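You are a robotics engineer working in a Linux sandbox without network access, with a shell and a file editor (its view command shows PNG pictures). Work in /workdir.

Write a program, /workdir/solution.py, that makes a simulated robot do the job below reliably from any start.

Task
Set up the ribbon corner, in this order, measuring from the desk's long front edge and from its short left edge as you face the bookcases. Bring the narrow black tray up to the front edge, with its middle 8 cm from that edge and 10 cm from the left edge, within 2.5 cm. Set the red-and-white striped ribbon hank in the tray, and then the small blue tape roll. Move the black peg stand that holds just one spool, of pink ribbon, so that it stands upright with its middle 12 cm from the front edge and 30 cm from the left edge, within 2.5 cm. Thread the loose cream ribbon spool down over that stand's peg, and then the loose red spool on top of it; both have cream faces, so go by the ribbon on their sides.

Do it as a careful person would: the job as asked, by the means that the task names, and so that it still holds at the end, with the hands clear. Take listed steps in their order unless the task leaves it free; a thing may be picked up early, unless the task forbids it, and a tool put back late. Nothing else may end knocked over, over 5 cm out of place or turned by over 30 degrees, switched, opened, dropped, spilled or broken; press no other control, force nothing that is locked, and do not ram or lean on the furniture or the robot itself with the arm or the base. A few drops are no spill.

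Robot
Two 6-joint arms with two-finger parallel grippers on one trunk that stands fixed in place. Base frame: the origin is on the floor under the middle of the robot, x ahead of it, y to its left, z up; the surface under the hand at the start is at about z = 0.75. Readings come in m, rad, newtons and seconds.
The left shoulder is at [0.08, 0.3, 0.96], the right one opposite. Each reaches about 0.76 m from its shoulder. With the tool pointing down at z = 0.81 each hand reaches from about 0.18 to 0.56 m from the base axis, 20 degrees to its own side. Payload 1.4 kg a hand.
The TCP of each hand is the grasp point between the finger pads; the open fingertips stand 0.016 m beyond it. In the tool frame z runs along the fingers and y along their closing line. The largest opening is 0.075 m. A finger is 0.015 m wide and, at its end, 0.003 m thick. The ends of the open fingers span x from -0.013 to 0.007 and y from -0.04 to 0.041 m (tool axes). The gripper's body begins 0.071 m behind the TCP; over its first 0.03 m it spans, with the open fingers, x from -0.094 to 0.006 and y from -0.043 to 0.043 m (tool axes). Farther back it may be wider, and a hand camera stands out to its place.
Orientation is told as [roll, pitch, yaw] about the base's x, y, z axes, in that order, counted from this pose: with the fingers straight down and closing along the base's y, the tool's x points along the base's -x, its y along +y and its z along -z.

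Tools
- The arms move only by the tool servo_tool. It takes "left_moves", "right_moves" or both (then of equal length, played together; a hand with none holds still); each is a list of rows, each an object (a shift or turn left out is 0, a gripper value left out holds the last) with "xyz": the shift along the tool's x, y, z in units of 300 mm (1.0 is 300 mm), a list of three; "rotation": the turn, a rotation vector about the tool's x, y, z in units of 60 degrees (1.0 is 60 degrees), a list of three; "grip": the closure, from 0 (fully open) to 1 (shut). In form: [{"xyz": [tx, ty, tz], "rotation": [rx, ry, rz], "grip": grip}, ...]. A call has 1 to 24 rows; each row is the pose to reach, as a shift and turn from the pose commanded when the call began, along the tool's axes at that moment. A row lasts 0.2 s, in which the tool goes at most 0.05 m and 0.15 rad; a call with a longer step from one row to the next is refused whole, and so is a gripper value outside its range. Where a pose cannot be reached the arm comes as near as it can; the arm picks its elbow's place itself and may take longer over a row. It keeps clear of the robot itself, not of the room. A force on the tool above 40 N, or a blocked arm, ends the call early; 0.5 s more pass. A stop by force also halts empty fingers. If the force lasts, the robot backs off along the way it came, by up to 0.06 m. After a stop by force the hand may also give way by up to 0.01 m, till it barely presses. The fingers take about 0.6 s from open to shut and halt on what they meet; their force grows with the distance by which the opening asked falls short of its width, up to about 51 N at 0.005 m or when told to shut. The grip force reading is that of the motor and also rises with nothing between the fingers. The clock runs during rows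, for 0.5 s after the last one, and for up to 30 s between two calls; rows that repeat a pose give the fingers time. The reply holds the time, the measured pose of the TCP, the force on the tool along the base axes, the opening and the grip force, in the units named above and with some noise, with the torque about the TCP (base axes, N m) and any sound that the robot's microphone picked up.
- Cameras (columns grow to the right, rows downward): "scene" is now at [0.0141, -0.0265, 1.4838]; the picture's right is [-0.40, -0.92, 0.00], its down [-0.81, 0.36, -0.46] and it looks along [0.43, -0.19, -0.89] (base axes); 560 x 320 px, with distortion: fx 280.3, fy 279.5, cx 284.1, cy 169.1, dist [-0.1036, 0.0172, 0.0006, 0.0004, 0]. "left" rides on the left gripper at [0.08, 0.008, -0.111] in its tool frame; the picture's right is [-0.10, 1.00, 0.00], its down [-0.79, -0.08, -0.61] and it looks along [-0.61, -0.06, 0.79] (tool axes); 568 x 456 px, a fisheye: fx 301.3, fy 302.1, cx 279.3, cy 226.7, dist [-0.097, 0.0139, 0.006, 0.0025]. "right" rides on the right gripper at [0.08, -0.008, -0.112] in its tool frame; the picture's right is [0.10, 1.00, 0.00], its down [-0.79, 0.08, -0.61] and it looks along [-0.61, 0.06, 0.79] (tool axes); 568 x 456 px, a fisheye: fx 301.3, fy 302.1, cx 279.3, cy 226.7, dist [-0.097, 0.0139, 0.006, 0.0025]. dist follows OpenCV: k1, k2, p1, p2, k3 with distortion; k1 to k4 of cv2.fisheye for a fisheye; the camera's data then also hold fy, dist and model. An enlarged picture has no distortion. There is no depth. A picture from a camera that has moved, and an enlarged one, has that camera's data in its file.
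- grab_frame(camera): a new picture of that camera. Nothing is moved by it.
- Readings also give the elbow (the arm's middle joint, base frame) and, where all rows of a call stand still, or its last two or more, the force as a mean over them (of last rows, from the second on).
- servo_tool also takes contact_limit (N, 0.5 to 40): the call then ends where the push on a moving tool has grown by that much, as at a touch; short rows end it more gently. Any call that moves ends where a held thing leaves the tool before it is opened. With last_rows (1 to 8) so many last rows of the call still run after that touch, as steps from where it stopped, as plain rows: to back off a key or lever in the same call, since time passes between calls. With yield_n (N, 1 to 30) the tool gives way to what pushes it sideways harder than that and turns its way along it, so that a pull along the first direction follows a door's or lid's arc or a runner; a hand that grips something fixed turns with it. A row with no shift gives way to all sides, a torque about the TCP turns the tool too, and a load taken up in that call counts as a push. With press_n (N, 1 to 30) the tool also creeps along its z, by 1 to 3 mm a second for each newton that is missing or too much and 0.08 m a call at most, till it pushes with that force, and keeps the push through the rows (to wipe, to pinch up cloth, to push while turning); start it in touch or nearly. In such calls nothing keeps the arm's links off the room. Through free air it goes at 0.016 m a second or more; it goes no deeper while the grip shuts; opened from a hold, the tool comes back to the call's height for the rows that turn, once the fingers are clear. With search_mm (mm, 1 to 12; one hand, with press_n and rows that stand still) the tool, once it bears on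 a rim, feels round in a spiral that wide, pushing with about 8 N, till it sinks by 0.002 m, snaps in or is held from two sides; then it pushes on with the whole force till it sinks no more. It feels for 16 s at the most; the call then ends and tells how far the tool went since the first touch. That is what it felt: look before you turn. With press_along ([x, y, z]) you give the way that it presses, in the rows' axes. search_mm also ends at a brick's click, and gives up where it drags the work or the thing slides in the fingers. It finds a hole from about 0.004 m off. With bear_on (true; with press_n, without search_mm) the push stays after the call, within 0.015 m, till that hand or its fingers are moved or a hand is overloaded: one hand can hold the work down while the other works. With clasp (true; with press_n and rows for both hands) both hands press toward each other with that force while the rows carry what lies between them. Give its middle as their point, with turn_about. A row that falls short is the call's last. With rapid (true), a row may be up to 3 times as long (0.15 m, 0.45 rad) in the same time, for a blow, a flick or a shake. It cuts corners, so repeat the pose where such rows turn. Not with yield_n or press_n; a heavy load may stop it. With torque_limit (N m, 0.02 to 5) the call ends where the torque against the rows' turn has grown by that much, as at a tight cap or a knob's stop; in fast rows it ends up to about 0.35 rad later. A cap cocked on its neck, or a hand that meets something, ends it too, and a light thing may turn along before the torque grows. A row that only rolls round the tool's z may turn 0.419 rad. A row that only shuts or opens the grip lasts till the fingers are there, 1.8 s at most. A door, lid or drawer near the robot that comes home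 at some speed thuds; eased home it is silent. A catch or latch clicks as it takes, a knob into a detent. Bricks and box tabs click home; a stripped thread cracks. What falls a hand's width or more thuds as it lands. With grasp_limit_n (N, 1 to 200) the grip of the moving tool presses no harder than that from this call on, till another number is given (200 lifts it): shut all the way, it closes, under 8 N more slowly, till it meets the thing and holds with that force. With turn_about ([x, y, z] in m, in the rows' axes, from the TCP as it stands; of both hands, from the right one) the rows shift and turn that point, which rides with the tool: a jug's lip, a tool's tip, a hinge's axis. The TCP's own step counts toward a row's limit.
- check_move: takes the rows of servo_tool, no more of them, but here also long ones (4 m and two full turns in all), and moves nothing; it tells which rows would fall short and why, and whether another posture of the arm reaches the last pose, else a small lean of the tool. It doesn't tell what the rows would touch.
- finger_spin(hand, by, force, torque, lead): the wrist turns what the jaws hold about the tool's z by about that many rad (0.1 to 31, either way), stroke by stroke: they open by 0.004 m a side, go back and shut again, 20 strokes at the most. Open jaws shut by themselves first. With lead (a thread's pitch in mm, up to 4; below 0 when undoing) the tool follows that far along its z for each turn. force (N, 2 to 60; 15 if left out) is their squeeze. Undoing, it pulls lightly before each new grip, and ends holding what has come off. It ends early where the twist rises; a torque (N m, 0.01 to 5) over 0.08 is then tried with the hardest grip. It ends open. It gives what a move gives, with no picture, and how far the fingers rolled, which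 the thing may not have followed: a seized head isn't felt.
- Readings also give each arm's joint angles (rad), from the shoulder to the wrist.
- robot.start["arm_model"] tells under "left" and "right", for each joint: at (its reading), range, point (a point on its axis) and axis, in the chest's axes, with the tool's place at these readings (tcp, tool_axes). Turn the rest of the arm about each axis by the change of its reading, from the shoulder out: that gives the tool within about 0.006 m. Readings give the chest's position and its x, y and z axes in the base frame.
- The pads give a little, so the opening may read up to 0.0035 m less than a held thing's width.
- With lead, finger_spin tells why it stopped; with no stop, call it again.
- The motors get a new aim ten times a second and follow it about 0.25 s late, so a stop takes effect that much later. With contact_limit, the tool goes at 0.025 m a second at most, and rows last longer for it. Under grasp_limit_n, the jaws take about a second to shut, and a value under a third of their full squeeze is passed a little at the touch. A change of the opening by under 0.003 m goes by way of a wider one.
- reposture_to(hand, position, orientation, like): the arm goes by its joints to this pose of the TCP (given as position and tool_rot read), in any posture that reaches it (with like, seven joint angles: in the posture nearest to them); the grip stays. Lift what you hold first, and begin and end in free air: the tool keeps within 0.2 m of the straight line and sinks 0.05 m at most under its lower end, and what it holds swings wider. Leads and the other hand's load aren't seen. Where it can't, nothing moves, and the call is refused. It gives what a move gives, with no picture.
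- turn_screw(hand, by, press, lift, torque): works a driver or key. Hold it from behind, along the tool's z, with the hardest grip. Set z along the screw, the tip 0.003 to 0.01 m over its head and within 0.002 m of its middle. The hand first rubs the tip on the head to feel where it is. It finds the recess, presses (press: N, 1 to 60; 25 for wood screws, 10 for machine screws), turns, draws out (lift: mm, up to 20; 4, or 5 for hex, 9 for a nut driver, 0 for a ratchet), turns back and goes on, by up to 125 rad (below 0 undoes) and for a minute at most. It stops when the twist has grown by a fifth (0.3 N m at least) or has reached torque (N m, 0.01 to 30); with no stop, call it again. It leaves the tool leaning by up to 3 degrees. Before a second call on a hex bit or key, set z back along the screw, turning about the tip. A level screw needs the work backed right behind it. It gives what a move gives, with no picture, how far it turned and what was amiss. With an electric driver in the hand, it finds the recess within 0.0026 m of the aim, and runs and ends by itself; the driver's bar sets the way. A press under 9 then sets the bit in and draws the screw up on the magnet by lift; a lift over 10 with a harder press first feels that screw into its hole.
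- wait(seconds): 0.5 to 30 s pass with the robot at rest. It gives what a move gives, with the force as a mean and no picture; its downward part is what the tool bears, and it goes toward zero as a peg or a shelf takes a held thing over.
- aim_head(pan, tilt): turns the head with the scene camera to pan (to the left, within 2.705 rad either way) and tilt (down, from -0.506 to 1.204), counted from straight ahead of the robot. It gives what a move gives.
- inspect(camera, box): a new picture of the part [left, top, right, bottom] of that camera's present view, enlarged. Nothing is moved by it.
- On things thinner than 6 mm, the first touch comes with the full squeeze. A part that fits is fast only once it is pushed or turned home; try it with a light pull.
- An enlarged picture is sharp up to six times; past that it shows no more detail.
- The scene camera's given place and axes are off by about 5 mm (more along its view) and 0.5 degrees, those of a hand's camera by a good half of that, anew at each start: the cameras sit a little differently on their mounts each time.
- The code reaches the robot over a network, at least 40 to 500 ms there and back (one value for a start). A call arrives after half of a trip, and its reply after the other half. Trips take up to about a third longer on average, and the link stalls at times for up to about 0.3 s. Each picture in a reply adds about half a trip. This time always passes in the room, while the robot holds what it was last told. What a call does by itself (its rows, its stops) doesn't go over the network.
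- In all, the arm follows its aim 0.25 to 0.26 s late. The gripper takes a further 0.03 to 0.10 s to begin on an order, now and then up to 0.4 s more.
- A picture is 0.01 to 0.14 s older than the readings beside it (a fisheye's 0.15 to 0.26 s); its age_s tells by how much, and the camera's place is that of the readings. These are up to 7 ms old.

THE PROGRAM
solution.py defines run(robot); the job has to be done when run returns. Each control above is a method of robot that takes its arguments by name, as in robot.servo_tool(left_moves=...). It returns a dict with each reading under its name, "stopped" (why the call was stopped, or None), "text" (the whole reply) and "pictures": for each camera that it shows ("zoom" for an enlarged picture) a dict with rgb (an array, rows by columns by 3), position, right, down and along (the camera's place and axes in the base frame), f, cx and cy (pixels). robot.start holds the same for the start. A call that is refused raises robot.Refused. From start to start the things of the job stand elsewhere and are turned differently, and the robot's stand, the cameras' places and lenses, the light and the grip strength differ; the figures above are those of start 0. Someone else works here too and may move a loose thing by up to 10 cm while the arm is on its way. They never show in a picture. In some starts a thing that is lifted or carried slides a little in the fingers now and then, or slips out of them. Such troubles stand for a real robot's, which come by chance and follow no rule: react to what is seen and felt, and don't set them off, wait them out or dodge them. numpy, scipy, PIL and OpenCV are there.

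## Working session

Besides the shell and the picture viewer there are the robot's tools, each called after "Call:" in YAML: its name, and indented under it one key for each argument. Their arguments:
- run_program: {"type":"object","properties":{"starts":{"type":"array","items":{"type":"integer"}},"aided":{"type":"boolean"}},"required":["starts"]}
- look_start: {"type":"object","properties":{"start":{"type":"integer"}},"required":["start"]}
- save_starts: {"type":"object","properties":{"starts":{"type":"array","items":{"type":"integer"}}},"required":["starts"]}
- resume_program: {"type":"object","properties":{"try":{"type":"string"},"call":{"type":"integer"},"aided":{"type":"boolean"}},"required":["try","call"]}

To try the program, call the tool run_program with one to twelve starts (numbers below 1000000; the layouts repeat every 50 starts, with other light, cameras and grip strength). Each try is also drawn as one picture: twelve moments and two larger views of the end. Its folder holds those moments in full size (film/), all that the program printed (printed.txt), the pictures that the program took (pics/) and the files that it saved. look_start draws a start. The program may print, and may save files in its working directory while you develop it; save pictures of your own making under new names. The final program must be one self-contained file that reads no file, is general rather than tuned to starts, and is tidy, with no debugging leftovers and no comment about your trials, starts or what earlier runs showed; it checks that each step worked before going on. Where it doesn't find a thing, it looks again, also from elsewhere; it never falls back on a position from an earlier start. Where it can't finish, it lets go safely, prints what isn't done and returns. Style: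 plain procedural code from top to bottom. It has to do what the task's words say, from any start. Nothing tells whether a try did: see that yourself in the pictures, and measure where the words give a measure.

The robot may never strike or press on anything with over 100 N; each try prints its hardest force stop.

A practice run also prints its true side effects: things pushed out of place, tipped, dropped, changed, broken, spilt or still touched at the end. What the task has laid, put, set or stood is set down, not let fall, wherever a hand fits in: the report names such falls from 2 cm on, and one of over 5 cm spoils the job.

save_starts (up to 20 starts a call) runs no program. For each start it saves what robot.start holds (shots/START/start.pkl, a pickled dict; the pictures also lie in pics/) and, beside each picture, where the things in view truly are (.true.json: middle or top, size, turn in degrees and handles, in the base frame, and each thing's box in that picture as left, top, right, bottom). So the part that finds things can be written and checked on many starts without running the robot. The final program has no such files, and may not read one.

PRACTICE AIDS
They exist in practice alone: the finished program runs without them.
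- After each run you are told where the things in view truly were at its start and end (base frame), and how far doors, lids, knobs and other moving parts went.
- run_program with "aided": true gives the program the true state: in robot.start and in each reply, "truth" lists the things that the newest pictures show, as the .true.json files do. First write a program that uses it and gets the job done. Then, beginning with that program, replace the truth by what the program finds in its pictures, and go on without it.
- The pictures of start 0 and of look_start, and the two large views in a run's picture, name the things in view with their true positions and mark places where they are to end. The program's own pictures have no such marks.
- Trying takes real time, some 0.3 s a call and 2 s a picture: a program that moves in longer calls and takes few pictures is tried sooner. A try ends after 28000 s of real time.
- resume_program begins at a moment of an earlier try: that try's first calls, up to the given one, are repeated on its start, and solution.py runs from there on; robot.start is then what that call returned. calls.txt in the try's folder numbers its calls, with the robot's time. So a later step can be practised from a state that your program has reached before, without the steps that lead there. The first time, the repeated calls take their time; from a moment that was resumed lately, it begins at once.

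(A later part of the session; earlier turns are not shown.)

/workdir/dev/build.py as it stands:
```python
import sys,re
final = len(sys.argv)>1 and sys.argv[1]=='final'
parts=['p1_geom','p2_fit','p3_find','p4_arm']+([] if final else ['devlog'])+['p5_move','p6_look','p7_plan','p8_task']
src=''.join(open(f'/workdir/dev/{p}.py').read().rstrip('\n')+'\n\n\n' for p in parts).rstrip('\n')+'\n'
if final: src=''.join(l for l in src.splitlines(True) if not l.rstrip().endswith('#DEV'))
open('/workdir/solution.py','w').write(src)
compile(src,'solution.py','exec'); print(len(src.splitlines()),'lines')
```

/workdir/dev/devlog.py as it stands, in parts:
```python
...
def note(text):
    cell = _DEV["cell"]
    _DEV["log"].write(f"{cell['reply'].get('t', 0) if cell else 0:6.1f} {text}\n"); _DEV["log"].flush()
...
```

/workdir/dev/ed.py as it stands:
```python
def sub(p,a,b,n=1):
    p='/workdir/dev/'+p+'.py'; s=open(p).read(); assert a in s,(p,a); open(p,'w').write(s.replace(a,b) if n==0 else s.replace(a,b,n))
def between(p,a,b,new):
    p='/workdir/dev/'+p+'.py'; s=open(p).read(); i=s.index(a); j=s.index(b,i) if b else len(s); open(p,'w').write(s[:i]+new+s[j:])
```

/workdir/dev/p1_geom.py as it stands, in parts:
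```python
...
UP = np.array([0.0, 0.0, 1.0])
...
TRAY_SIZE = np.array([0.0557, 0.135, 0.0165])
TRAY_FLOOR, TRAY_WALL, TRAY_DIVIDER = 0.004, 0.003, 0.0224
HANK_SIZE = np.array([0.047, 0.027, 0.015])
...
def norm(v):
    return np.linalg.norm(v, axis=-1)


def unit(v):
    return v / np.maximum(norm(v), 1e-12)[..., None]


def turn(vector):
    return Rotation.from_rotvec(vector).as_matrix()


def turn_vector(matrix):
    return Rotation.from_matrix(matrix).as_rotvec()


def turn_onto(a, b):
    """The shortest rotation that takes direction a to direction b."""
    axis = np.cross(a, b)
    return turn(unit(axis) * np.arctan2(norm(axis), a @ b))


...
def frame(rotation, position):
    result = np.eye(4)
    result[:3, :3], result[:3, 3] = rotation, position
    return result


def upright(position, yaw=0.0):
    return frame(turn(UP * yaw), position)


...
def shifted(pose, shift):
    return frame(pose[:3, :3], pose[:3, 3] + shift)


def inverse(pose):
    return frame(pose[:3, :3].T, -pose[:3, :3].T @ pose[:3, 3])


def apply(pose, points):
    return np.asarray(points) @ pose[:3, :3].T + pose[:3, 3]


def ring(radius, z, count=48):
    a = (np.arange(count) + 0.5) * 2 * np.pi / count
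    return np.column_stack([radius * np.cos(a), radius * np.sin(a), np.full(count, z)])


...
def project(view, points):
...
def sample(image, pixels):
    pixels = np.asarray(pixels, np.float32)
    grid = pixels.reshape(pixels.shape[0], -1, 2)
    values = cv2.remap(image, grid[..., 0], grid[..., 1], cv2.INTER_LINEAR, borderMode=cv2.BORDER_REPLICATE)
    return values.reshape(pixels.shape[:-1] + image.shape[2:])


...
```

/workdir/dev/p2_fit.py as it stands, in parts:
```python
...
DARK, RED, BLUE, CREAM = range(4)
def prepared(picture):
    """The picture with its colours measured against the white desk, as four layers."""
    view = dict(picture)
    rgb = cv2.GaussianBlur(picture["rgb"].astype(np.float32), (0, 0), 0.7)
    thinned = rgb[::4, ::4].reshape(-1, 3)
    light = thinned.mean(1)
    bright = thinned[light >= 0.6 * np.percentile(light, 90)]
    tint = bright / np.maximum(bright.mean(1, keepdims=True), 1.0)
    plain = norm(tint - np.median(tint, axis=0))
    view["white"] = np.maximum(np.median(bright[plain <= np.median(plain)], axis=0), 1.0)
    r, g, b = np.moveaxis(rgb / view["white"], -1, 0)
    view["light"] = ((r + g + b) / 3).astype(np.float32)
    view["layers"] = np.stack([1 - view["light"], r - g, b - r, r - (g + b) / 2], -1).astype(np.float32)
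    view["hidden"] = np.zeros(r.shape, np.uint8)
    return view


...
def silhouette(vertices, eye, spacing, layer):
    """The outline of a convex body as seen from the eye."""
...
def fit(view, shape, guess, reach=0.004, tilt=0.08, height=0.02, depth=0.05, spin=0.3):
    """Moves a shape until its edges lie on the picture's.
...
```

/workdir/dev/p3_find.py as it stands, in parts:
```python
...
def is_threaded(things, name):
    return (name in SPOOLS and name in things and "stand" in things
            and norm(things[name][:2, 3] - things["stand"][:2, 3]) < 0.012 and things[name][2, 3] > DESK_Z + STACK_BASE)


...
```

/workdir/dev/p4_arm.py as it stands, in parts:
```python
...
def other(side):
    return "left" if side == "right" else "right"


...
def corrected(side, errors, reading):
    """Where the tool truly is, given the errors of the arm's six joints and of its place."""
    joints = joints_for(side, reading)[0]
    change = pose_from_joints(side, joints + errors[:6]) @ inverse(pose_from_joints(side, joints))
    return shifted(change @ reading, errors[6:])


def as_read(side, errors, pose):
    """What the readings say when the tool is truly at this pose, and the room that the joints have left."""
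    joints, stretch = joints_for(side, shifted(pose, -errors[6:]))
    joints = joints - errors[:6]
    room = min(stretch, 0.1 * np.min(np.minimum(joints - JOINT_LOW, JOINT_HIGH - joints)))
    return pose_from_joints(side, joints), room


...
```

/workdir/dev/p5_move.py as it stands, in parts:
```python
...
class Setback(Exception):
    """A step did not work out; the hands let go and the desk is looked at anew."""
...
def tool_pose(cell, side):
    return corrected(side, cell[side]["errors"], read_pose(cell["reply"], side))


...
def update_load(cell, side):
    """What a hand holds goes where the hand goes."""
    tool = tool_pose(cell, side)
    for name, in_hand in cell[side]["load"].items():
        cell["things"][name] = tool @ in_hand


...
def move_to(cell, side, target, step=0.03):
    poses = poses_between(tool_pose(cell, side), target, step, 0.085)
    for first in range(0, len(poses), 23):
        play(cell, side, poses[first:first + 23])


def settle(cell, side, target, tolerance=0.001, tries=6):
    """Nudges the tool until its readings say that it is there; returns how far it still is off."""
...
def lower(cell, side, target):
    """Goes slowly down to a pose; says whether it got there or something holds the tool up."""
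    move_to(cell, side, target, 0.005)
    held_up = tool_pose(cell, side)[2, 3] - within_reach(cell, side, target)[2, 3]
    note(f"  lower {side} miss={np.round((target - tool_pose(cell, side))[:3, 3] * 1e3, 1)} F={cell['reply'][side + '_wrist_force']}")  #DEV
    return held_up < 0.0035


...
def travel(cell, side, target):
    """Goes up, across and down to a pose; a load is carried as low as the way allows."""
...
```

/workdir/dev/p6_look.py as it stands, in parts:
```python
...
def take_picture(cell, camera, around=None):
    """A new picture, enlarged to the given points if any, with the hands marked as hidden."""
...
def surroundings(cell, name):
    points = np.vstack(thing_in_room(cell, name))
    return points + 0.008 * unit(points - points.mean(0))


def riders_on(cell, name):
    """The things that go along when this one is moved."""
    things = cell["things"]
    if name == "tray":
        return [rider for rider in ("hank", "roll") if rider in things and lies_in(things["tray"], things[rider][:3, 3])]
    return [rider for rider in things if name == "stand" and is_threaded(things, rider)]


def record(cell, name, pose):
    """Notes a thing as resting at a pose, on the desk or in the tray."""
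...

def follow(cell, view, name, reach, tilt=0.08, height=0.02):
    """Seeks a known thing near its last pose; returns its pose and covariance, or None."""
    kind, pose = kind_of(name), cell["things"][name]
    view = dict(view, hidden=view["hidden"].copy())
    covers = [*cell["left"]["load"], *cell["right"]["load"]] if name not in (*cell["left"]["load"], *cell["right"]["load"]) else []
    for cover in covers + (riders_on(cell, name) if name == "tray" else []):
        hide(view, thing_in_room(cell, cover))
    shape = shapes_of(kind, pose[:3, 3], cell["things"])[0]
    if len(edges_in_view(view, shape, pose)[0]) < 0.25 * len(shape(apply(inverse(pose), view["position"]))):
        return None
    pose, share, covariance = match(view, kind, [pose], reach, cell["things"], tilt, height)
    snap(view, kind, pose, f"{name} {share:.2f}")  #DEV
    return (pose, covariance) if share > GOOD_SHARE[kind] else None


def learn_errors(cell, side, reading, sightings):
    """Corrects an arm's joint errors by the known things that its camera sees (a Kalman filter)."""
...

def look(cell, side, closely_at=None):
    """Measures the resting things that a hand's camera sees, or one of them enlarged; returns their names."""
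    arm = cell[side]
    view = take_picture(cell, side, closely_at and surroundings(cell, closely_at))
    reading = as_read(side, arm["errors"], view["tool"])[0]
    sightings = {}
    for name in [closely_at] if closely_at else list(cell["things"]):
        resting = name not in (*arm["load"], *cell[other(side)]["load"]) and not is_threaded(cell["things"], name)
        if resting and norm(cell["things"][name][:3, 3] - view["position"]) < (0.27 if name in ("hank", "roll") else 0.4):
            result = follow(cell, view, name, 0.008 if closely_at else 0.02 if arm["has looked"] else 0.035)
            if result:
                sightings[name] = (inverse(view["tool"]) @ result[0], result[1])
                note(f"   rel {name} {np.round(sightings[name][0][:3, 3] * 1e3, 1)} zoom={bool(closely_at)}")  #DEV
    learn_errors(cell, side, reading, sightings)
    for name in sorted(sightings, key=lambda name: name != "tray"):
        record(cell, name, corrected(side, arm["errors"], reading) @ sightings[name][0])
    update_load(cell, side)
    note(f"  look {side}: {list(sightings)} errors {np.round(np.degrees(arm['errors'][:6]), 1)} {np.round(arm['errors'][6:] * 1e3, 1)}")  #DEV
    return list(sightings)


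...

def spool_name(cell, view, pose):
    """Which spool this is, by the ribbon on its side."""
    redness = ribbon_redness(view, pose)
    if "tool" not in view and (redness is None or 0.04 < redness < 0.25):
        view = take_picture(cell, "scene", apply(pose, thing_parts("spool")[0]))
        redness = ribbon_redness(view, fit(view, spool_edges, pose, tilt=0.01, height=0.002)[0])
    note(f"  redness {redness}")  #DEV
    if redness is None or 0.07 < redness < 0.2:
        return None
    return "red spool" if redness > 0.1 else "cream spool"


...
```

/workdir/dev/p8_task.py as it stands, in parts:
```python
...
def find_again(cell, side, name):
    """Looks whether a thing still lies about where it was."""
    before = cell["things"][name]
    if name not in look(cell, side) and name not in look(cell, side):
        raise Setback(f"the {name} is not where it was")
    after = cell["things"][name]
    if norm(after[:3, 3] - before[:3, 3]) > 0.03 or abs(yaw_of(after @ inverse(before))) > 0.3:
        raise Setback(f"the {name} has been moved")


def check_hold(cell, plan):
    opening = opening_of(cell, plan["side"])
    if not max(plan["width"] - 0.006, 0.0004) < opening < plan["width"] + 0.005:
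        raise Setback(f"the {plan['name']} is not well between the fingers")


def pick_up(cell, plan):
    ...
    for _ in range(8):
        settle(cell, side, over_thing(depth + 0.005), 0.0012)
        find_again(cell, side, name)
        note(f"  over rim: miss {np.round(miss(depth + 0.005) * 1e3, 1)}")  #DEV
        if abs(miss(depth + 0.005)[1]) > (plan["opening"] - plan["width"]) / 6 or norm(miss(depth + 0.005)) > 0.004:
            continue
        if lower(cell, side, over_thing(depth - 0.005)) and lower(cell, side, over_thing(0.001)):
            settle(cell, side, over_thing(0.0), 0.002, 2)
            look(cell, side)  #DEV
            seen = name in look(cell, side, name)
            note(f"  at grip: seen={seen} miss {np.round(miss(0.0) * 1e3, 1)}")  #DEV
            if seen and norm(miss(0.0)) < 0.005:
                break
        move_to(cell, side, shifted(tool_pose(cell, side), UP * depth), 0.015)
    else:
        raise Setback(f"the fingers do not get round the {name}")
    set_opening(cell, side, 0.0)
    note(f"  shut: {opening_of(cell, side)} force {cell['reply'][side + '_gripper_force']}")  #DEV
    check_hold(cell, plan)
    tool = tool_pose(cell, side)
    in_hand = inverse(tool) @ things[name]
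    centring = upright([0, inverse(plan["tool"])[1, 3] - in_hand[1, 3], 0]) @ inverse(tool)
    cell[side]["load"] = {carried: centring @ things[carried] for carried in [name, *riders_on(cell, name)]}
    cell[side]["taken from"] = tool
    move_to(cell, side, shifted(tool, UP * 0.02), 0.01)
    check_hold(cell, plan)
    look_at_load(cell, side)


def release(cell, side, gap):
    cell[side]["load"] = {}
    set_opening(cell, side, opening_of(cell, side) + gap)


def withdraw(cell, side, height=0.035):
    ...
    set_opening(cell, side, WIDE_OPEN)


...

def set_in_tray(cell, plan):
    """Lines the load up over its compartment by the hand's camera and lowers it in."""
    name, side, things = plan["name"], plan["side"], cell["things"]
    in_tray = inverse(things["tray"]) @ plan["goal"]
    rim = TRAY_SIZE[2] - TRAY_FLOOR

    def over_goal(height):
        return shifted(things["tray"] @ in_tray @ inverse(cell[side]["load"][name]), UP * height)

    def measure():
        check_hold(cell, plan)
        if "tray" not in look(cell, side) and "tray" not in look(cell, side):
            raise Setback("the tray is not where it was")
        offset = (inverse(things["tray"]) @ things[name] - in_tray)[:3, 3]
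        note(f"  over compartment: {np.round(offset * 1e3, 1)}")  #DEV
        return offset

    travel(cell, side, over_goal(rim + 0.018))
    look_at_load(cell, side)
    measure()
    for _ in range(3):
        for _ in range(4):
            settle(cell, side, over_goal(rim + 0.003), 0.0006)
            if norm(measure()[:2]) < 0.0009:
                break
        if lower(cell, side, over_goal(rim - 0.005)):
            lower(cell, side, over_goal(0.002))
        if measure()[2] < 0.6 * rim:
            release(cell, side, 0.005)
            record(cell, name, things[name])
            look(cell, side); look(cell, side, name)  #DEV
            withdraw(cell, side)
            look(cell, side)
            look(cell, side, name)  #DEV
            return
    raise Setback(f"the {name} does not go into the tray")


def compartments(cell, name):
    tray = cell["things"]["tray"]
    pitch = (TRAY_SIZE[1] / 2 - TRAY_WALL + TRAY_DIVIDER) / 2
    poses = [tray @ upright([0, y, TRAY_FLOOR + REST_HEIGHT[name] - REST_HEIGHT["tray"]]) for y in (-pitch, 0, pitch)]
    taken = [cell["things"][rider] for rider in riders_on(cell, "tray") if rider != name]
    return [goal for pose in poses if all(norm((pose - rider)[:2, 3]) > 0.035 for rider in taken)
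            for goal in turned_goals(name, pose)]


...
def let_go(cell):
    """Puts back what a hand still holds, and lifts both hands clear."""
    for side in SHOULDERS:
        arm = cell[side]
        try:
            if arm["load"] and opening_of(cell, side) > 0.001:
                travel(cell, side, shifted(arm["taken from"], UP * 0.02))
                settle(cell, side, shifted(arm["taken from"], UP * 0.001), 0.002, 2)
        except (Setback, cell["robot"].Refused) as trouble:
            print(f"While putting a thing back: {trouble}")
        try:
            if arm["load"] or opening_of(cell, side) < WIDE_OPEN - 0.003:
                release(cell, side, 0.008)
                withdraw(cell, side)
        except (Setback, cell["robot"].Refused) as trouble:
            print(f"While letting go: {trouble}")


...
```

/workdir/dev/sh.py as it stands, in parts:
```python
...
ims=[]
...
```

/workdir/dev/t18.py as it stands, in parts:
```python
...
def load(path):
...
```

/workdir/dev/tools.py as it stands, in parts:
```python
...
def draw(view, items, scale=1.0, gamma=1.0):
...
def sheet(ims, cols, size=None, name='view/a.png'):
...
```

```bash
cd /workdir; cat dev/base.py; ls runs/017_start0/*.pkl; python3 - <<'E'
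import json,glob
for s in (0,1,2,3):
    f=sorted(glob.glob(f'shots/{s}/pics/*scene.true.json'))[0]
    d=json.load(open(f)); 
    for t in d['things']:
        if 'hank' in t.get('name','') or 'tray' in t.get('name',''): print(s,t)
E
```

```text
import numpy as np, cv2, pickle, time
from scipy.spatial.transform import Rotation as Rot
DOWN = np.diag([-1., 1., -1.])
S = {}
def rv(v): return Rot.from_rotvec(v).as_matrix()
def pose(side, r=None):
    r = r or S['r']
    return np.array(r[side+'_position']), Rot.from_euler('xyz', r[side+'_tool_rot']).as_matrix() @ DOWN
def ori(yaw=0, pitch=0):
    "pitch>0: fingers swing toward tool -x (forward at yaw 0)"
    return rv([0,0,np.radians(yaw)]) @ rv([0,-np.radians(pitch),0]) @ DOWN
def servo(side, rows, **kw):
    r = S['robot'].servo_tool(**{side+'_moves': rows}, **kw); S['r'] = r
    if r['stopped']: print('STOPPED', r['stopped'])
    return r
def go(side, p, R=None, grip=None, step=0.04, hold=1, **kw):
    while True:
        p0, R0 = pose(side)
        if R is None: R = R0
        d = R0.T @ (np.array(p)-p0); w = Rot.from_matrix(R0.T @ R).as_rotvec()
        n = max(1, int(np.ceil(max(np.linalg.norm(d)/step, np.linalg.norm(w)/0.14))))
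        m = min(n, 24-hold)
        rows = [dict(xyz=list(d*(i+1)/n/0.3), rotation=list(w*(i+1)/n/(np.pi/3))) for i in range(m)]
        rows += [dict(rows[-1]) for _ in range(hold)]
        if grip is not None:
            for x in rows: x['grip'] = grip
        r = servo(side, rows, **kw)
        if m == n or r['stopped']: return r
def nudge(side, d, hold=1, **kw):
    p0, R0 = pose(side)
    return servo(side, [dict(xyz=list(R0.T @ np.array(d)/0.3))]*(1+hold), **kw)
def cam_axes(c): return np.array([c['right'], c['down'], c['along']])
def project(c, P):
    X = (np.asarray(P, float) - c['position']) @ cam_axes(c).T
    x, y = X[...,0]/X[...,2], X[...,1]/X[...,2]
    m = c.get('model')
    if m == 'fisheye':
        rr = np.hypot(X[...,0], X[...,1]); t = np.arctan2(rr, X[...,2]); k = c['dist']
        td = t*(1+k[0]*t**2+k[1]*t**4+k[2]*t**6+k[3]*t**8)
        x, y = X[...,0]*td/np.maximum(rr,1e-12), X[...,1]*td/np.maximum(rr,1e-12)
    elif m == 'radial':
        k1,k2,p1,p2,k3 = c['dist']; r2 = x*x+y*y; g = 1+k1*r2+k2*r2**2+k3*r2**3
        x, y = x*g+2*p1*x*y+p2*(r2+2*x*x), y*g+p1*(r2+2*y*y)+2*p2*x*y
    return np.stack([c['f']*x+c['cx'], c.get('fy', c['f'])*y+c['cy']], -1)
def zoom(cam, full, P, half):
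    h, w = full['rgb'].shape[:2]
    u = np.clip(project(full, P), half, [w-half[0], h-half[1]])
    return S['robot'].inspect(camera=cam, box=[int(u[0]-half[0]), int(u[1]-half[1]), int(u[0]+half[0]), int(u[1]+half[1])])['pictures']['zoom']
def grab(cam): return S['robot'].grab_frame(camera=cam)['pictures'][cam]
def truth(name, r=None):
    return [t for t in (r or S['r'])['truth'] if t['name']==name and 'centre' in t]
runs/017_start0/view_006.pkl
runs/017_start0/view_007.pkl
runs/017_start0/view_009.pkl
runs/017_start0/view_016.pkl
runs/017_start0/view_017.pkl
runs/017_start0/view_018.pkl
runs/017_start0/view_032.pkl
runs/017_start0/view_033.pkl
runs/017_start0/view_034.pkl
runs/017_start0/view_048.pkl
runs/017_start0/view_049.pkl
runs/017_start0/view_050.pkl
runs/017_start0/view_064.pkl
runs/017_start0/view_065.pkl
runs/017_start0/view_066.pkl
runs/017_start0/view_080.pkl
runs/017_start0/view_081.pkl
runs/017_start0/view_083.pkl
0 {'name': 'ribbon tray', 'centre': [0.437, 0.101, 0.758], 'size': [0.056, 0.135, 0.017], 'yaw': 0.0, 'tilt': 0, 'foot_top_z': [0.75, 0.767], 'box': [161, 163, 210, 195]}
0 {'name': 'striped ribbon hank', 'centre': [0.577, 0.169, 0.757], 'size': [0.047, 0.027, 0.015], 'yaw': 132.0, 'tilt': 0, 'foot_top_z': [0.75, 0.765], 'box': [146, 142, 162, 157]}
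0 {'name': 'ribbon tray', 'top': [0.437, 0.101, 0.754], 'size': [0.05, 0.129], 'yaw': 0.0}
1 {'name': 'ribbon tray', 'centre': [0.471, 0.077, 0.758], 'size': [0.056, 0.135, 0.017], 'yaw': 0.0, 'tilt': 0, 'foot_top_z': [0.75, 0.767], 'box': [205, 186, 247, 211]}
1 {'name': 'striped ribbon hank', 'centre': [0.418, 0.22, 0.757], 'size': [0.047, 0.027, 0.015], 'yaw': -41.0, 'tilt': 0, 'foot_top_z': [0.75, 0.765], 'box': [177, 215, 192, 231]}
1 {'name': 'ribbon tray', 'top': [0.471, 0.077, 0.754], 'size': [0.05, 0.129], 'yaw': 0.0}
2 {'name': 'ribbon tray', 'centre': [0.661, 0.115, 0.758], 'size': [0.056, 0.135, 0.017], 'yaw': 0.0, 'tilt': 0, 'foot_top_z': [0.75, 0.767], 'box': [165, 96, 207, 120]}
2 {'name': 'striped ribbon hank', 'centre': [0.505, 0.096, 0.757], 'size': [0.047, 0.027, 0.015], 'yaw': -31.0, 'tilt': 0, 'foot_top_z': [0.75, 0.765], 'box': [193, 136, 206, 152]}
2 {'name': 'ribbon tray', 'top': [0.661, 0.115, 0.754], 'size': [0.05, 0.129], 'yaw': 0.0}
3 {'name': 'ribbon tray', 'centre': [0.622, 0.09, 0.758], 'size': [0.056, 0.135, 0.017], 'yaw': 0.0, 'tilt': 0, 'foot_top_z': [0.75, 0.767], 'box': [186, 153, 227, 176]}
3 {'name': 'striped ribbon hank', 'centre': [0.492, 0.205, 0.757], 'size': [0.047, 0.027, 0.015], 'yaw': 16.0, 'tilt': 0, 'foot_top_z': [0.75, 0.765], 'box': [169, 197, 181, 213]}
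3 {'name': 'ribbon tray', 'top': [0.622, 0.09, 0.754], 'size': [0.05, 0.129], 'yaw': 0.0}
```

```bash
cd /workdir; cat > dev/t22.py <<'E'
exec(open('dev/p1_geom.py').read()); exec(open('dev/p2_fit.py').read()); exec(open('dev/p3_find.py').read()); exec(open('dev/tools.py').read())
def loadv(p):
    v,kind,pose,things=pickle.load(open(p,'rb')); h=v['hidden']; v=prepared(v); v['hidden']=h*0; return v,kind,pose,things
def outline(size,r):
    def shape(eye):
        core=size/2-r
        ball=np.vstack([ring(np.cos(a),np.sin(a),32) for a in np.radians(np.arange(-82.5,83,15))])
        return silhouette(np.sign(ball)*core+ball*r,eye,0.001,CREAM)
    return shape
if __name__=='__main__':
    ims=[]
    for n in (16,32,48,64,80):
        v,kind,pose,things=loadv(f'runs/017_start0/view_{n:03d}.pkl')
        sh=outline(HANK_SIZE,0.0042)
        p,share,cov=fit(v,sh,pose,0.002)
        p,share,cov=fit(v,sh,p,0.0006)
        rel=inverse(v['tool'])@p
        print(n,share,(inverse(v['tool'])@pose)[:3,3]*1e3,rel[:3,3]*1e3,np.degrees(turn_vector(turn_onto(p[:3,2],UP))), p[2,3])
        ims.append(draw(v,[(sh,p)]))
        xs,ys=np.arange(-0.026,0.026,0.0001),np.arange(-0.016,0.016,0.0001)
        grid=np.stack([*np.meshgrid(xs,ys),np.full((len(ys),len(xs)),0.0075)],-1)
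        im=sample(v['rgb'],project(v,apply(p,grid)))[...,::-1].copy()
        for x in np.arange(-0.025,0.0251,0.005): cv2.line(im,(int((x+0.026)*1e4),155),(int((x+0.026)*1e4),165),(0,255,0),1)
        ims.append(im)
    sheet(ims[:6:2]+ims[1:6:2],3)
E
python3 dev/t22.py
```

```text
16 0.8495575221238938 [ 5.3624 -1.0399 11.9896] [ 6.9358 -0.543   9.7464] [-1.2685 -2.4829  0.    ] 0.7596510429033864
32 0.8495575221238938 [ 6.8542  1.5487 12.3931] [8.487  1.9772 9.9984] [-1.4176 -2.6472  0.    ] 0.7596688258397161
48 0.8214285714285714 [ 4.3487  0.3274 11.1588] [6.1147 0.8023 8.704 ] [-1.6766 -2.5381  0.    ] 0.759725380605531
64 0.8214285714285714 [ 5.4309 -0.0398 11.9619] [7.2085 0.4324 9.3662] [-1.3191 -2.4463  0.    ] 0.759854097462573
80 0.2127659574468085 [-0.5007  1.535   9.3043] [1.391  2.1768 6.1518] [-1.429  -4.2674  0.    ] 0.7621205034415929
```

View /workdir/view/a.png

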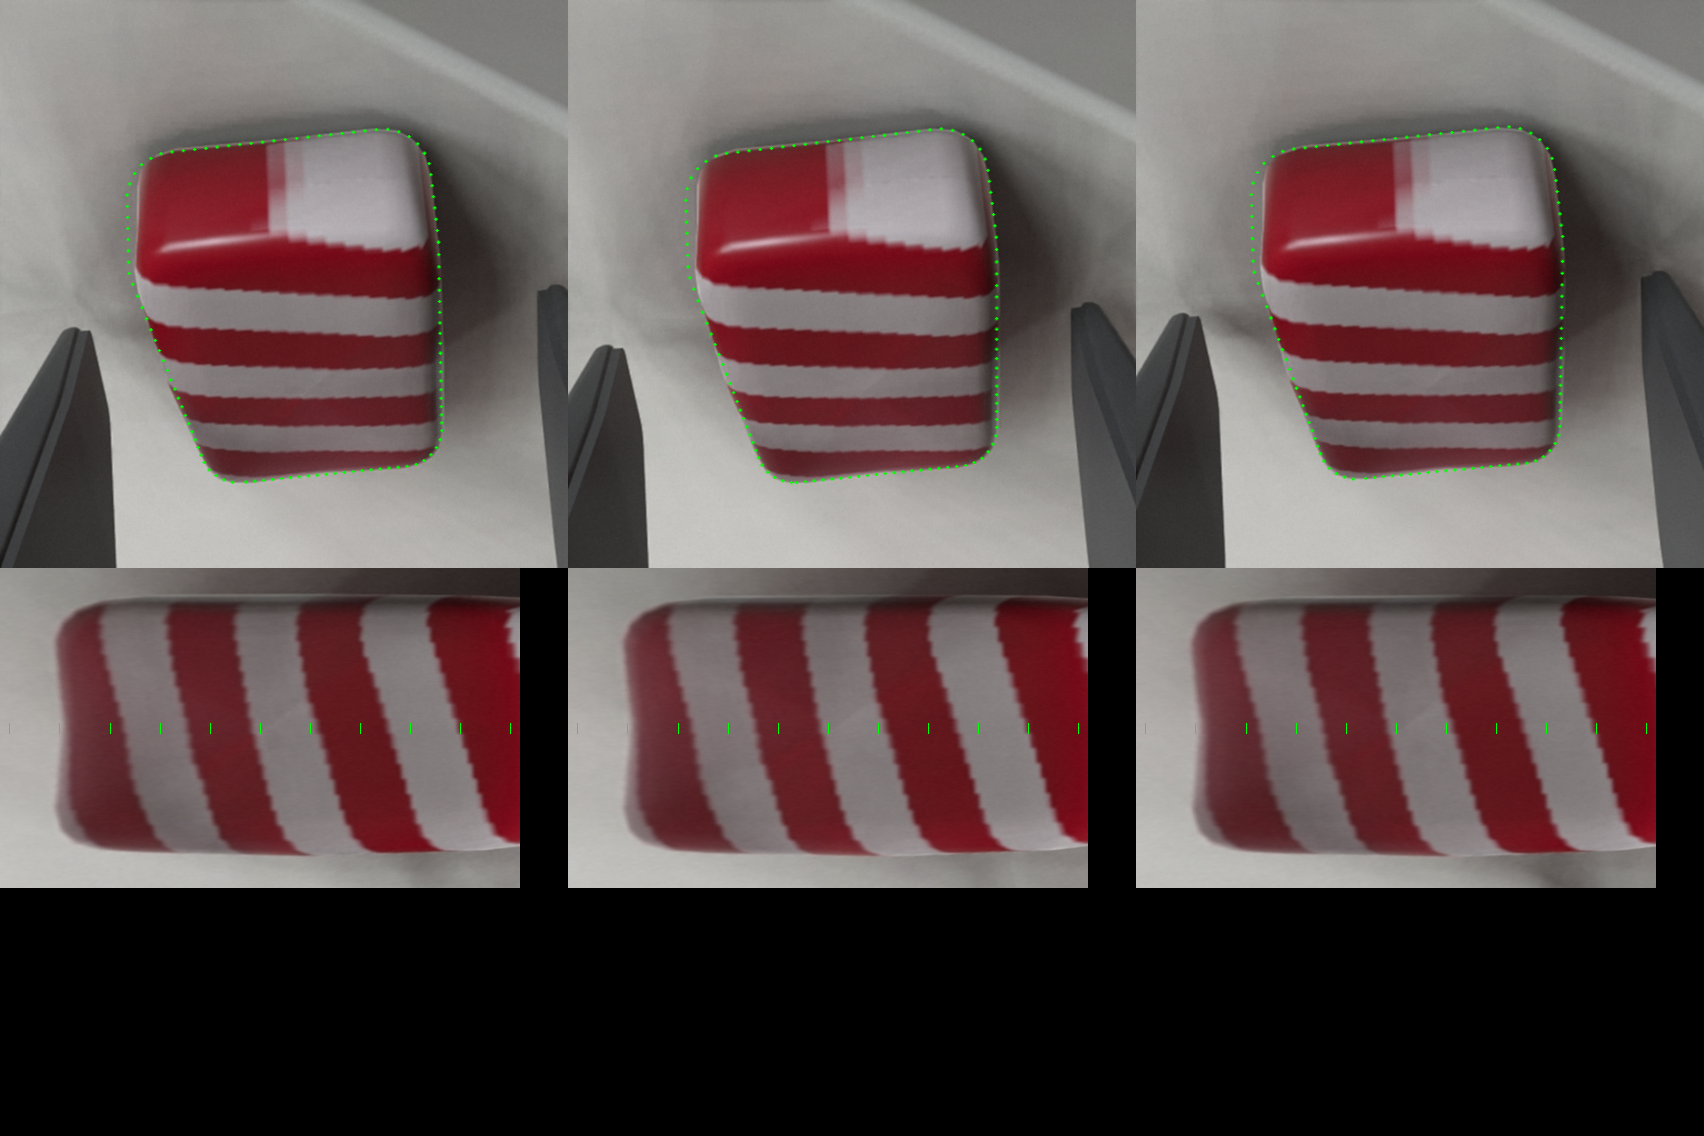

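```bash
cd /workdir; grep -n "snap 1[0-5] \|tilt \[" runs/017_start0/dev_log.txt | sed -n 1,40p; python3 dev/sh.py 017_start0 3 11 12 13 15 6 9
```

```text
24:  22.2    tray: tilt [0.1 0.8] pos [10.   5.4 -0.3] rows=5 chi=1
25:  22.2    hank: tilt [ 0.8 -0.5] pos [-0.5  1.6 -1.7] rows=5 chi=0
31:  24.5    tray: tilt [0.3 0.3] pos [ 0.1  0.7 -0.4] rows=5 chi=0
32:  24.5    hank: tilt [ 0.4 -0.6] pos [ 0.9  0.3 -1.4] rows=5 chi=0
39:  31.6    tray: tilt [0.1 0. ] pos [-0.  -0.6 -0.3] rows=5 chi=0
40:  31.6    hank: tilt [ 0.2 -0.6] pos [ 0.5 -0.6 -1. ] rows=5 chi=0
50:  35.5    tray: tilt [ 0.2 -0.1] pos [-0.  -0.4  0.7] rows=5 chi=0
51:  35.5    hank: tilt [ 0.2 -1. ] pos [ 0.2 -0.2 -0.6] rows=5 chi=0
55:  35.5    tray: tilt [0.3 0. ] pos [-0.2  0.  -0. ] rows=5 chi=0
66:  44.2    hank: tilt [0.3 0.4] pos [-3.3  4.8  1.2] rows=5 chi=2
67:  44.2    stand: tilt [ 0.6 -0.3] pos [-0.3  3.6 -2.5] rows=5 chi=3
72:  47.0     snap 10 stand 0.90
74:  47.0     snap 10 hank 0.52
76:  47.0    hank: tilt [-0.8 -0.4] pos [0.4 0.6 3.1] rows=5 chi=1
77:  47.0    stand: tilt [ 0.3 -0.2] pos [-0.4  0.1 -1.3] rows=5 chi=0
81:  60.4     snap 11 tray 1.00
82:  60.4     snap 11 hank 0.93
83:  60.4     snap 11 roll 0.87
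84:  60.4     snap 11 stand 0.93
85:  60.4     snap 11 cream spool 0.94
86:  60.4     snap 11 red spool 1.00
96:  67.1     snap 12 tray 0.62
98:  67.1     snap 12 hank 0.69
100:  67.1    hank: tilt [ 0.1 -0. ] pos [ 1.2 -7.7  2.4] rows=5 chi=2
101:  67.1    tray: tilt [1.7 0.8] pos [-10.8 -20.1  -4.9] rows=5 chi=7
103:  69.3     snap 13 hank 0.62
105:  69.3    hank: tilt [ 0.1 -0.3] pos [-1.1 -2.1  0.4] rows=5 chi=1
108:  80.0     snap 14 hank 0.60
110:  80.0    hank: tilt [ 0.2 -0.6] pos [-0.3  1.4 -0.4] rows=5 chi=0
116:  85.2     snap 15 stand 0.70
118:  85.2     snap 15 hank 0.58
120:  85.2    hank: tilt [ 0.5 -0.7] pos [-0.2  1.9  1.1] rows=5 chi=1
121:  85.2    stand: tilt [6.  1.4] pos [-0.5  2.1 -4.1] rows=3 chi=27
125:  85.2    hank: tilt [ 0.2 -0.4] pos [ 0.6 -1.3 -0.9] rows=5 chi=0
140:  97.5    red spool: tilt [ 2.6 -0.3] pos [ 7.1 -5.4 -7.1] rows=5 chi=10
141:  97.5    stand: tilt [0.5 2.3] pos [-19.3   8.3   5.7] rows=3 chi=13
142:  97.5    tray: tilt [-0.9  0.1] pos [ 6.9 19.  -4.2] rows=3 chi=5
150: 101.9    tray: tilt [-0.3  0.1] pos [-0.3  0.2 -1.6] rows=5 chi=1
151: 101.9    red spool: tilt [0.9 2. ] pos [-12.7  13.4   2.6] rows=5 chi=16
159: 104.1    red spool: tilt [1.3 1.4] pos [1.  0.2 3.6] rows=5 chi=9
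```

View /workdir/view/a.png

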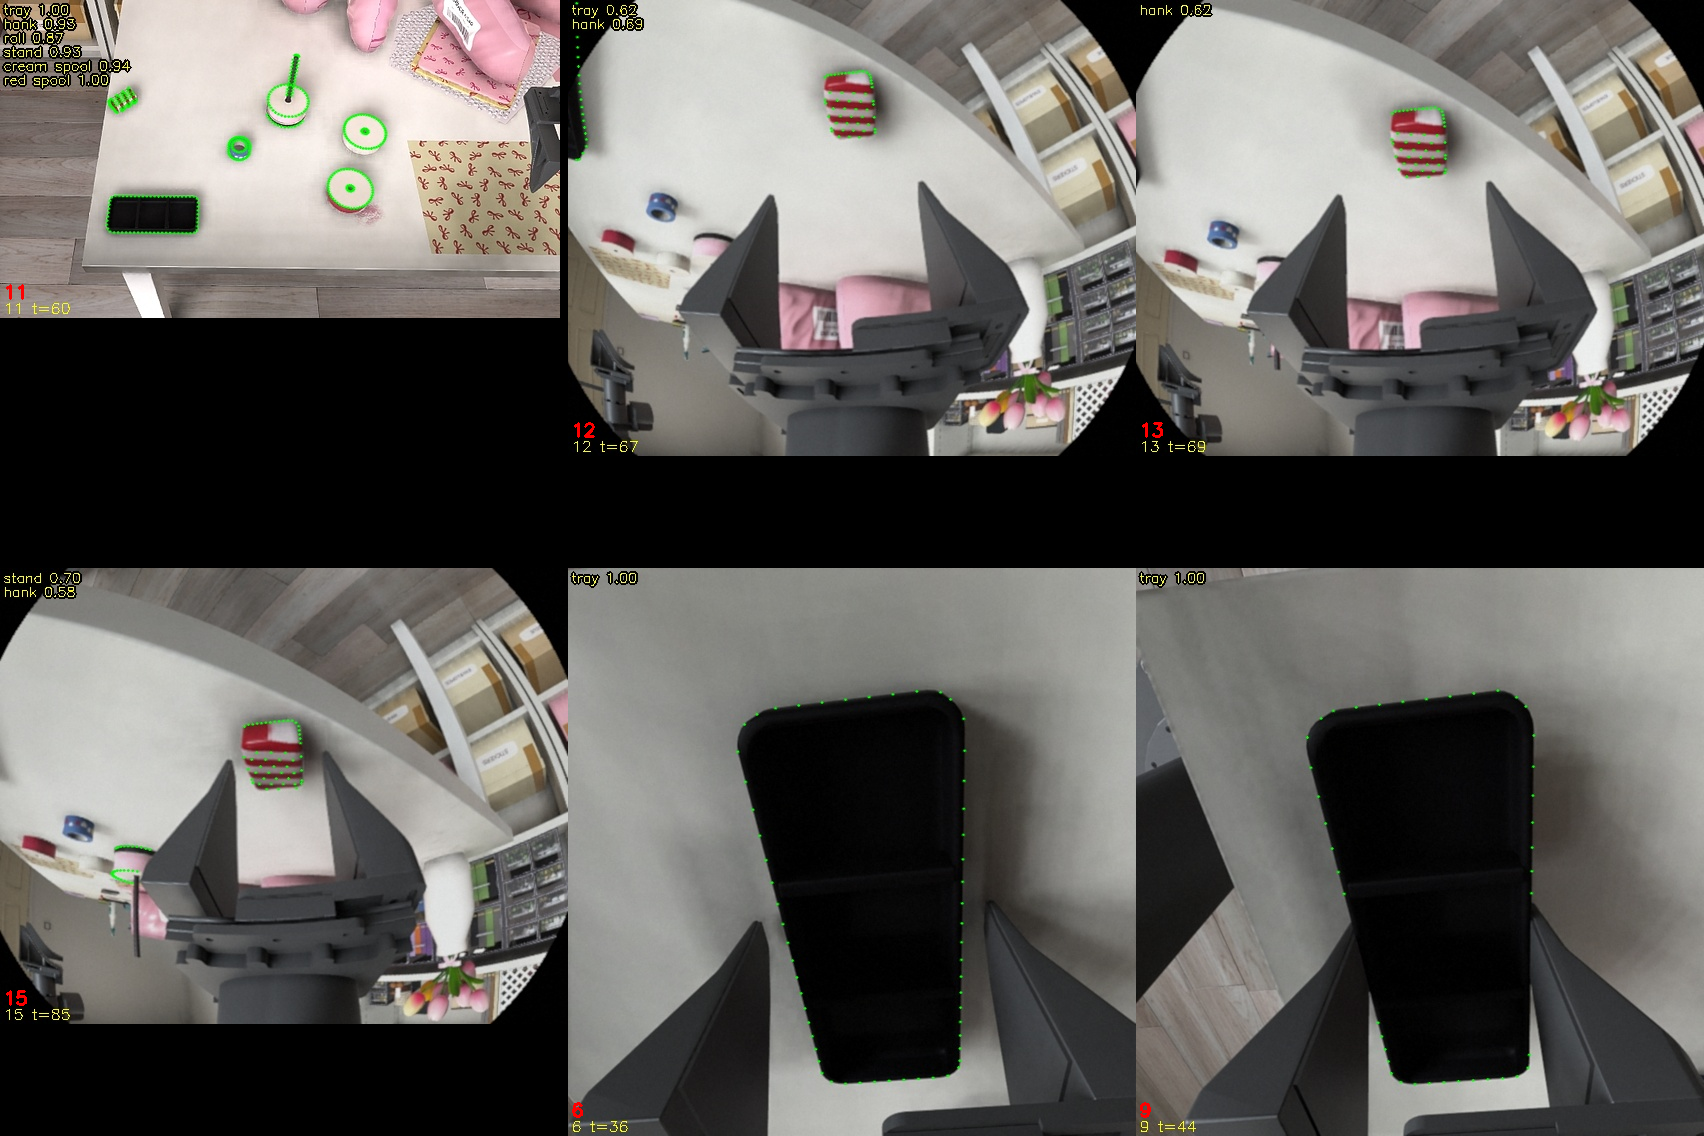

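```bash
cd /workdir; cat > /tmp/e1.py <<'E'
exec(open('dev/ed.py').read())
sub('p2_fit','''    view["hidden"] = np.zeros(r.shape, np.uint8)
''','''    view["hidden"] = np.full(r.shape, view.get("model") == "fisheye", np.uint8)
    cv2.circle(view["hidden"], (int(view["cx"]), int(view["cy"])), int(0.95 * min(view["f"], 1000)), 0, -1)
''')
sub('p6_look','''def follow(cell, view, name, reach, tilt=0.08, height=0.02):
    """Seeks a known thing near its last pose; returns its pose and covariance, or None."""''','''def follow(cell, view, name, reach, tilt=0.08, height=0.02, shown=0.25):
    """Seeks a known thing near its last pose if enough of it is shown; returns its pose and covariance, or None."""''')
sub('p6_look','< 0.25 * len(shape(','< shown * len(shape(')
between('p6_look','def look(cell, side, closely_at=None):','def spool_name','''def look(cell, side, wanted=None, closely=False):
    """Measures the resting things that a hand's camera sees, or just one enlarged; says if the wanted one is there."""
    arm, things = cell[side], cell["things"]
    view = take_picture(cell, side, surroundings(cell, wanted) if closely else None)
    reading = as_read(side, arm["errors"], view["tool"])[0]
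    sightings = {}
    for name in [wanted] if closely else list(things):
        resting = name not in (*arm["load"], *cell[other(side)]["load"]) and not is_threaded(things, name)
        if resting and norm(things[name][:3, 3] - view["position"]) < (0.27 if name in ("hank", "roll") else 0.4):
            reach = 0.008 if closely else 0.02 if arm["has looked"] else 0.035
            result = follow(cell, view, name, reach, shown=0.25 if name == wanted else 0.7)
            if result:
                sightings[name] = (inverse(view["tool"]) @ result[0], result[1])
                note(f"   rel {name} {np.round(sightings[name][0][:3, 3] * 1e3, 1)} zoom={closely}")  #DEV
    learn_errors(cell, side, reading, sightings)
    for name in sorted(sightings, key=lambda name: name != "tray"):
        if name == wanted or norm(sightings[name][0][:3, 3]) < 0.12:
            record(cell, name, corrected(side, arm["errors"], reading) @ sightings[name][0])
    update_load(cell, side)
    note(f"  look {side}: {list(sightings)} errors {np.round(np.degrees(arm['errors'][:6]), 1)} {np.round(arm['errors'][6:] * 1e3, 1)}")  #DEV
    return wanted in sightings


def slide_between_pads(before, after):
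    """The change from one pose in the hand to another, as far as the flat pads allow it."""
    rotation = turn(turn_vector(after[:3, :3] @ before[:3, :3].T) * [0, 1, 0])
    return frame(rotation, (after[:3, 3] - rotation @ before[:3, 3]) * [1, 0, 1])


def look_at_load(cell, side):
    """Measures in an enlarged picture how the load sits between the fingers."""
    arm = cell[side]
    name = next(iter(arm["load"]))
    for _ in range(2):
        view = take_picture(cell, side, surroundings(cell, name))
        result = follow(cell, view, name, 0.012)
        if result:
            slide = slide_between_pads(arm["load"][name], inverse(view["tool"]) @ result[0])
            note(f"   in hand {name}: {np.round(((slide @ arm['load'][name]) - arm['load'][name])[:3, 3] * 1e3, 1)} rot {np.round(np.degrees(turn_vector(slide[:3, :3])), 1)} at {np.round((inverse(view['tool']) @ result[0])[:3, 3] * 1e3, 1)}")  #DEV
            arm["load"] = {carried: slide @ in_hand for carried, in_hand in arm["load"].items()}
            return update_load(cell, side)
    raise Setback(f"the {name} is not seen between the fingers")


''')
sub('p8_task','if name not in look(cell, side) and name not in look(cell, side):','if not look(cell, side, name) and not look(cell, side, name):')
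sub('p8_task','''            look(cell, side)  #DEV
            seen = name in look(cell, side, name)
''','''            seen = look(cell, side, name, closely=True)
''')
sub('p8_task','''    in_hand = inverse(tool) @ things[name]
    centring = upright([0, inverse(plan["tool"])[1, 3] - in_hand[1, 3], 0]) @ inverse(tool)
    cell[side]["load"] = {carried: centring @ things[carried] for carried in [name, *riders_on(cell, name)]}
    cell[side]["taken from"] = tool
''','''    in_hand = slide_between_pads(inverse(plan["tool"]), inverse(tool) @ things[name]) @ inverse(plan["tool"])
    cell[side]["load"] = {carried: in_hand @ inverse(things[name]) @ things[carried] for carried in [name, *riders_on(cell, name)]}
    cell[side]["taken from"] = tool @ in_hand
''')
between('p8_task','def set_in_tray(cell, plan):','def compartments','''def set_in_tray(cell, plan):
    """Lines the load up over its compartment by the hand's camera and lowers it in.

    That camera judges distance least well, so where the rim holds the load up it is tried a little nearer and farther.
    """
    name, side, things = plan["name"], plan["side"], cell["things"]
    in_tray = inverse(things["tray"]) @ plan["goal"]
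    nearer = unit((in_tray @ plan["tool"])[:3, 0] * [1, 1, 0])
    rim = TRAY_SIZE[2] - TRAY_FLOOR

    def over_goal(height):
        return shifted(things["tray"] @ aim @ inverse(cell[side]["load"][name]), UP * height)

    def measure():
        check_hold(cell, plan)
        find_again(cell, side, "tray")
        offset = (inverse(things["tray"]) @ things[name] - aim)[:3, 3]
        note(f"  over compartment: {np.round(offset * 1e3, 1)}")  #DEV
        return offset

    aim = in_tray
    travel(cell, side, over_goal(rim + 0.018))
    measure()
    for shift in (0.0, 0.0016, -0.0016, 0.0032, -0.0032):
        aim = shifted(in_tray, nearer * shift)
        for attempt in range(4):
            settle(cell, side, over_goal(rim + 0.004), 0.0006)
            if attempt == 0:
                look_at_load(cell, side)
            if norm(measure()[:2]) < 0.0008:
                break
        if lower(cell, side, over_goal(rim - 0.005)):
            lower(cell, side, over_goal(0.002))
        if measure()[2] < 0.6 * rim:
            release(cell, side, 0.005)
            record(cell, name, things[name])
            withdraw(cell, side)
            look(cell, side, name)
            return
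        move_to(cell, side, shifted(tool_pose(cell, side), UP * 0.005), 0.005)
    raise Setback(f"the {name} does not go into the tray")


''')
sub('p8_task','''                travel(cell, side, shifted(arm["taken from"], UP * 0.02))
                settle(cell, side, shifted(arm["taken from"], UP * 0.001), 0.002, 2)
''','''                tool = arm["taken from"] @ inverse(next(iter(arm["load"].values())))
                travel(cell, side, shifted(tool, UP * 0.02))
                settle(cell, side, shifted(tool, UP * 0.001), 0.002, 2)
''')
E
python3 /tmp/e1.py && python3 dev/build.py && cat runs/017_start0/calls.txt | sed -n 30,60p | cut -c1-150
```

```text
1583 lines
30 45.3 s inspect
31 47.0 s servo_tool
32 47.4 s grab_frame
33 49.0 s servo_tool
34 50.4 s servo_tool
35 52.3 s servo_tool
36 53.4 s servo_tool
37 55.5 s servo_tool
38 60.4 s servo_tool
39 60.8 s inspect
40 65.0 s servo_tool
41 67.1 s servo_tool
42 67.5 s grab_frame
43 69.3 s servo_tool
44 69.8 s grab_frame
45 72.2 s servo_tool
46 73.5 s servo_tool
47 74.8 s servo_tool
48 76.0 s servo_tool
49 77.3 s servo_tool
50 78.7 s servo_tool
51 80.0 s servo_tool
52 80.4 s grab_frame
53 82.3 s servo_tool
54 83.9 s servo_tool
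55 85.2 s servo_tool
56 85.6 s grab_frame
57 86.3 s inspect
58 88.8 s servo_tool
59 90.5 s servo_tool
60 90.9 s inspect
```

Call:
resume_program:
  try: "017_start0"
  call: 38

```text
start 0: the program ran to its end; ended at 642 s after 422 calls; force stops 0; side effects: none; picture: runs/018_start0/film.png
truly, at the start (base frame, m): ribbon tray middle [0.437, 0.101, 0.758], turned 0.0 degrees; white packing desk middle [0.755, -0.95, 0.375], turned -90.0 degrees; striped ribbon hank middle [0.577, 0.169, 0.757], turned 132.0 degrees; ribbon tray top [0.437, 0.101, 0.754], turned 0.0 degrees; washi tape roll middle [0.48, -0.032, 0.758], turned 129.0 degrees; tall ribbon stand middle [0.563, -0.115, 0.82], turned -112.0 degrees; ribbon spool middle [0.507, -0.239, 0.762], turned -133.0 degrees; ribbon spool middle [0.401, -0.202, 0.762], turned 84.0 degrees; sheet of tissue paper middle [0.405, -0.44, 0.75], its own corners [[0.305, -0.315, 0.75], [0.305, -0.565, 0.75], [0.505, -0.565, 0.75], [0.505, -0.315, 0.75]], 100% lying open; ribbon spool middle [0.563, -0.115, 0.77], turned -112.0 degrees; flat yellow parcel middle [0.703, -0.478, 0.757], turned -32.0 degrees; flat pink parcel middle [0.708, -0.484, 0.764], turned -31.0 degrees; bubble wrap sheet middle [0.699, -0.495, 0.752], turned -90.0 degrees; small filled mailer middle [0.748, -0.477, 0.833], turned -90.0 degrees; crumpled filled mailer middle [0.826, -0.288, 0.85], turned -90.0 degrees
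truly, at the end (base frame, m): ribbon tray middle [0.357, 0.098, 0.758], turned -1.0 degrees; white packing desk middle [0.755, -0.95, 0.375], turned -90.0 degrees; striped ribbon hank middle [0.356, 0.054, 0.761], turned 179.0 degrees; ribbon tray top [0.357, 0.098, 0.754], turned -1.0 degrees; washi tape roll middle [0.357, 0.099, 0.762], turned 130.0 degrees; tall ribbon stand middle [0.4, -0.101, 0.82], turned -111.0 degrees; ribbon spool middle [0.507, -0.242, 0.762], turned -132.0 degrees; ribbon spool middle [0.401, -0.202, 0.762], turned 84.0 degrees; sheet of tissue paper middle [0.405, -0.44, 0.75], its own corners [[0.305, -0.315, 0.75], [0.305, -0.565, 0.75], [0.505, -0.565, 0.75], [0.505, -0.315, 0.75]], 100% lying open; ribbon spool middle [0.4, -0.101, 0.77], turned -111.0 degrees; flat yellow parcel middle [0.703, -0.478, 0.757], turned -32.0 degrees; flat pink parcel middle [0.708, -0.484, 0.764], turned -31.0 degrees; bubble wrap sheet middle [0.699, -0.495, 0.752], turned -90.0 degrees; small filled mailer middle [0.748, -0.477, 0.833], turned -90.0 degrees
Trying again: the roll does not go into the tray
Trying again: the spool and the peg are not both in sight
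Trying again: the spool and the peg are not both in sight
Not done: cream spool, red spool
```

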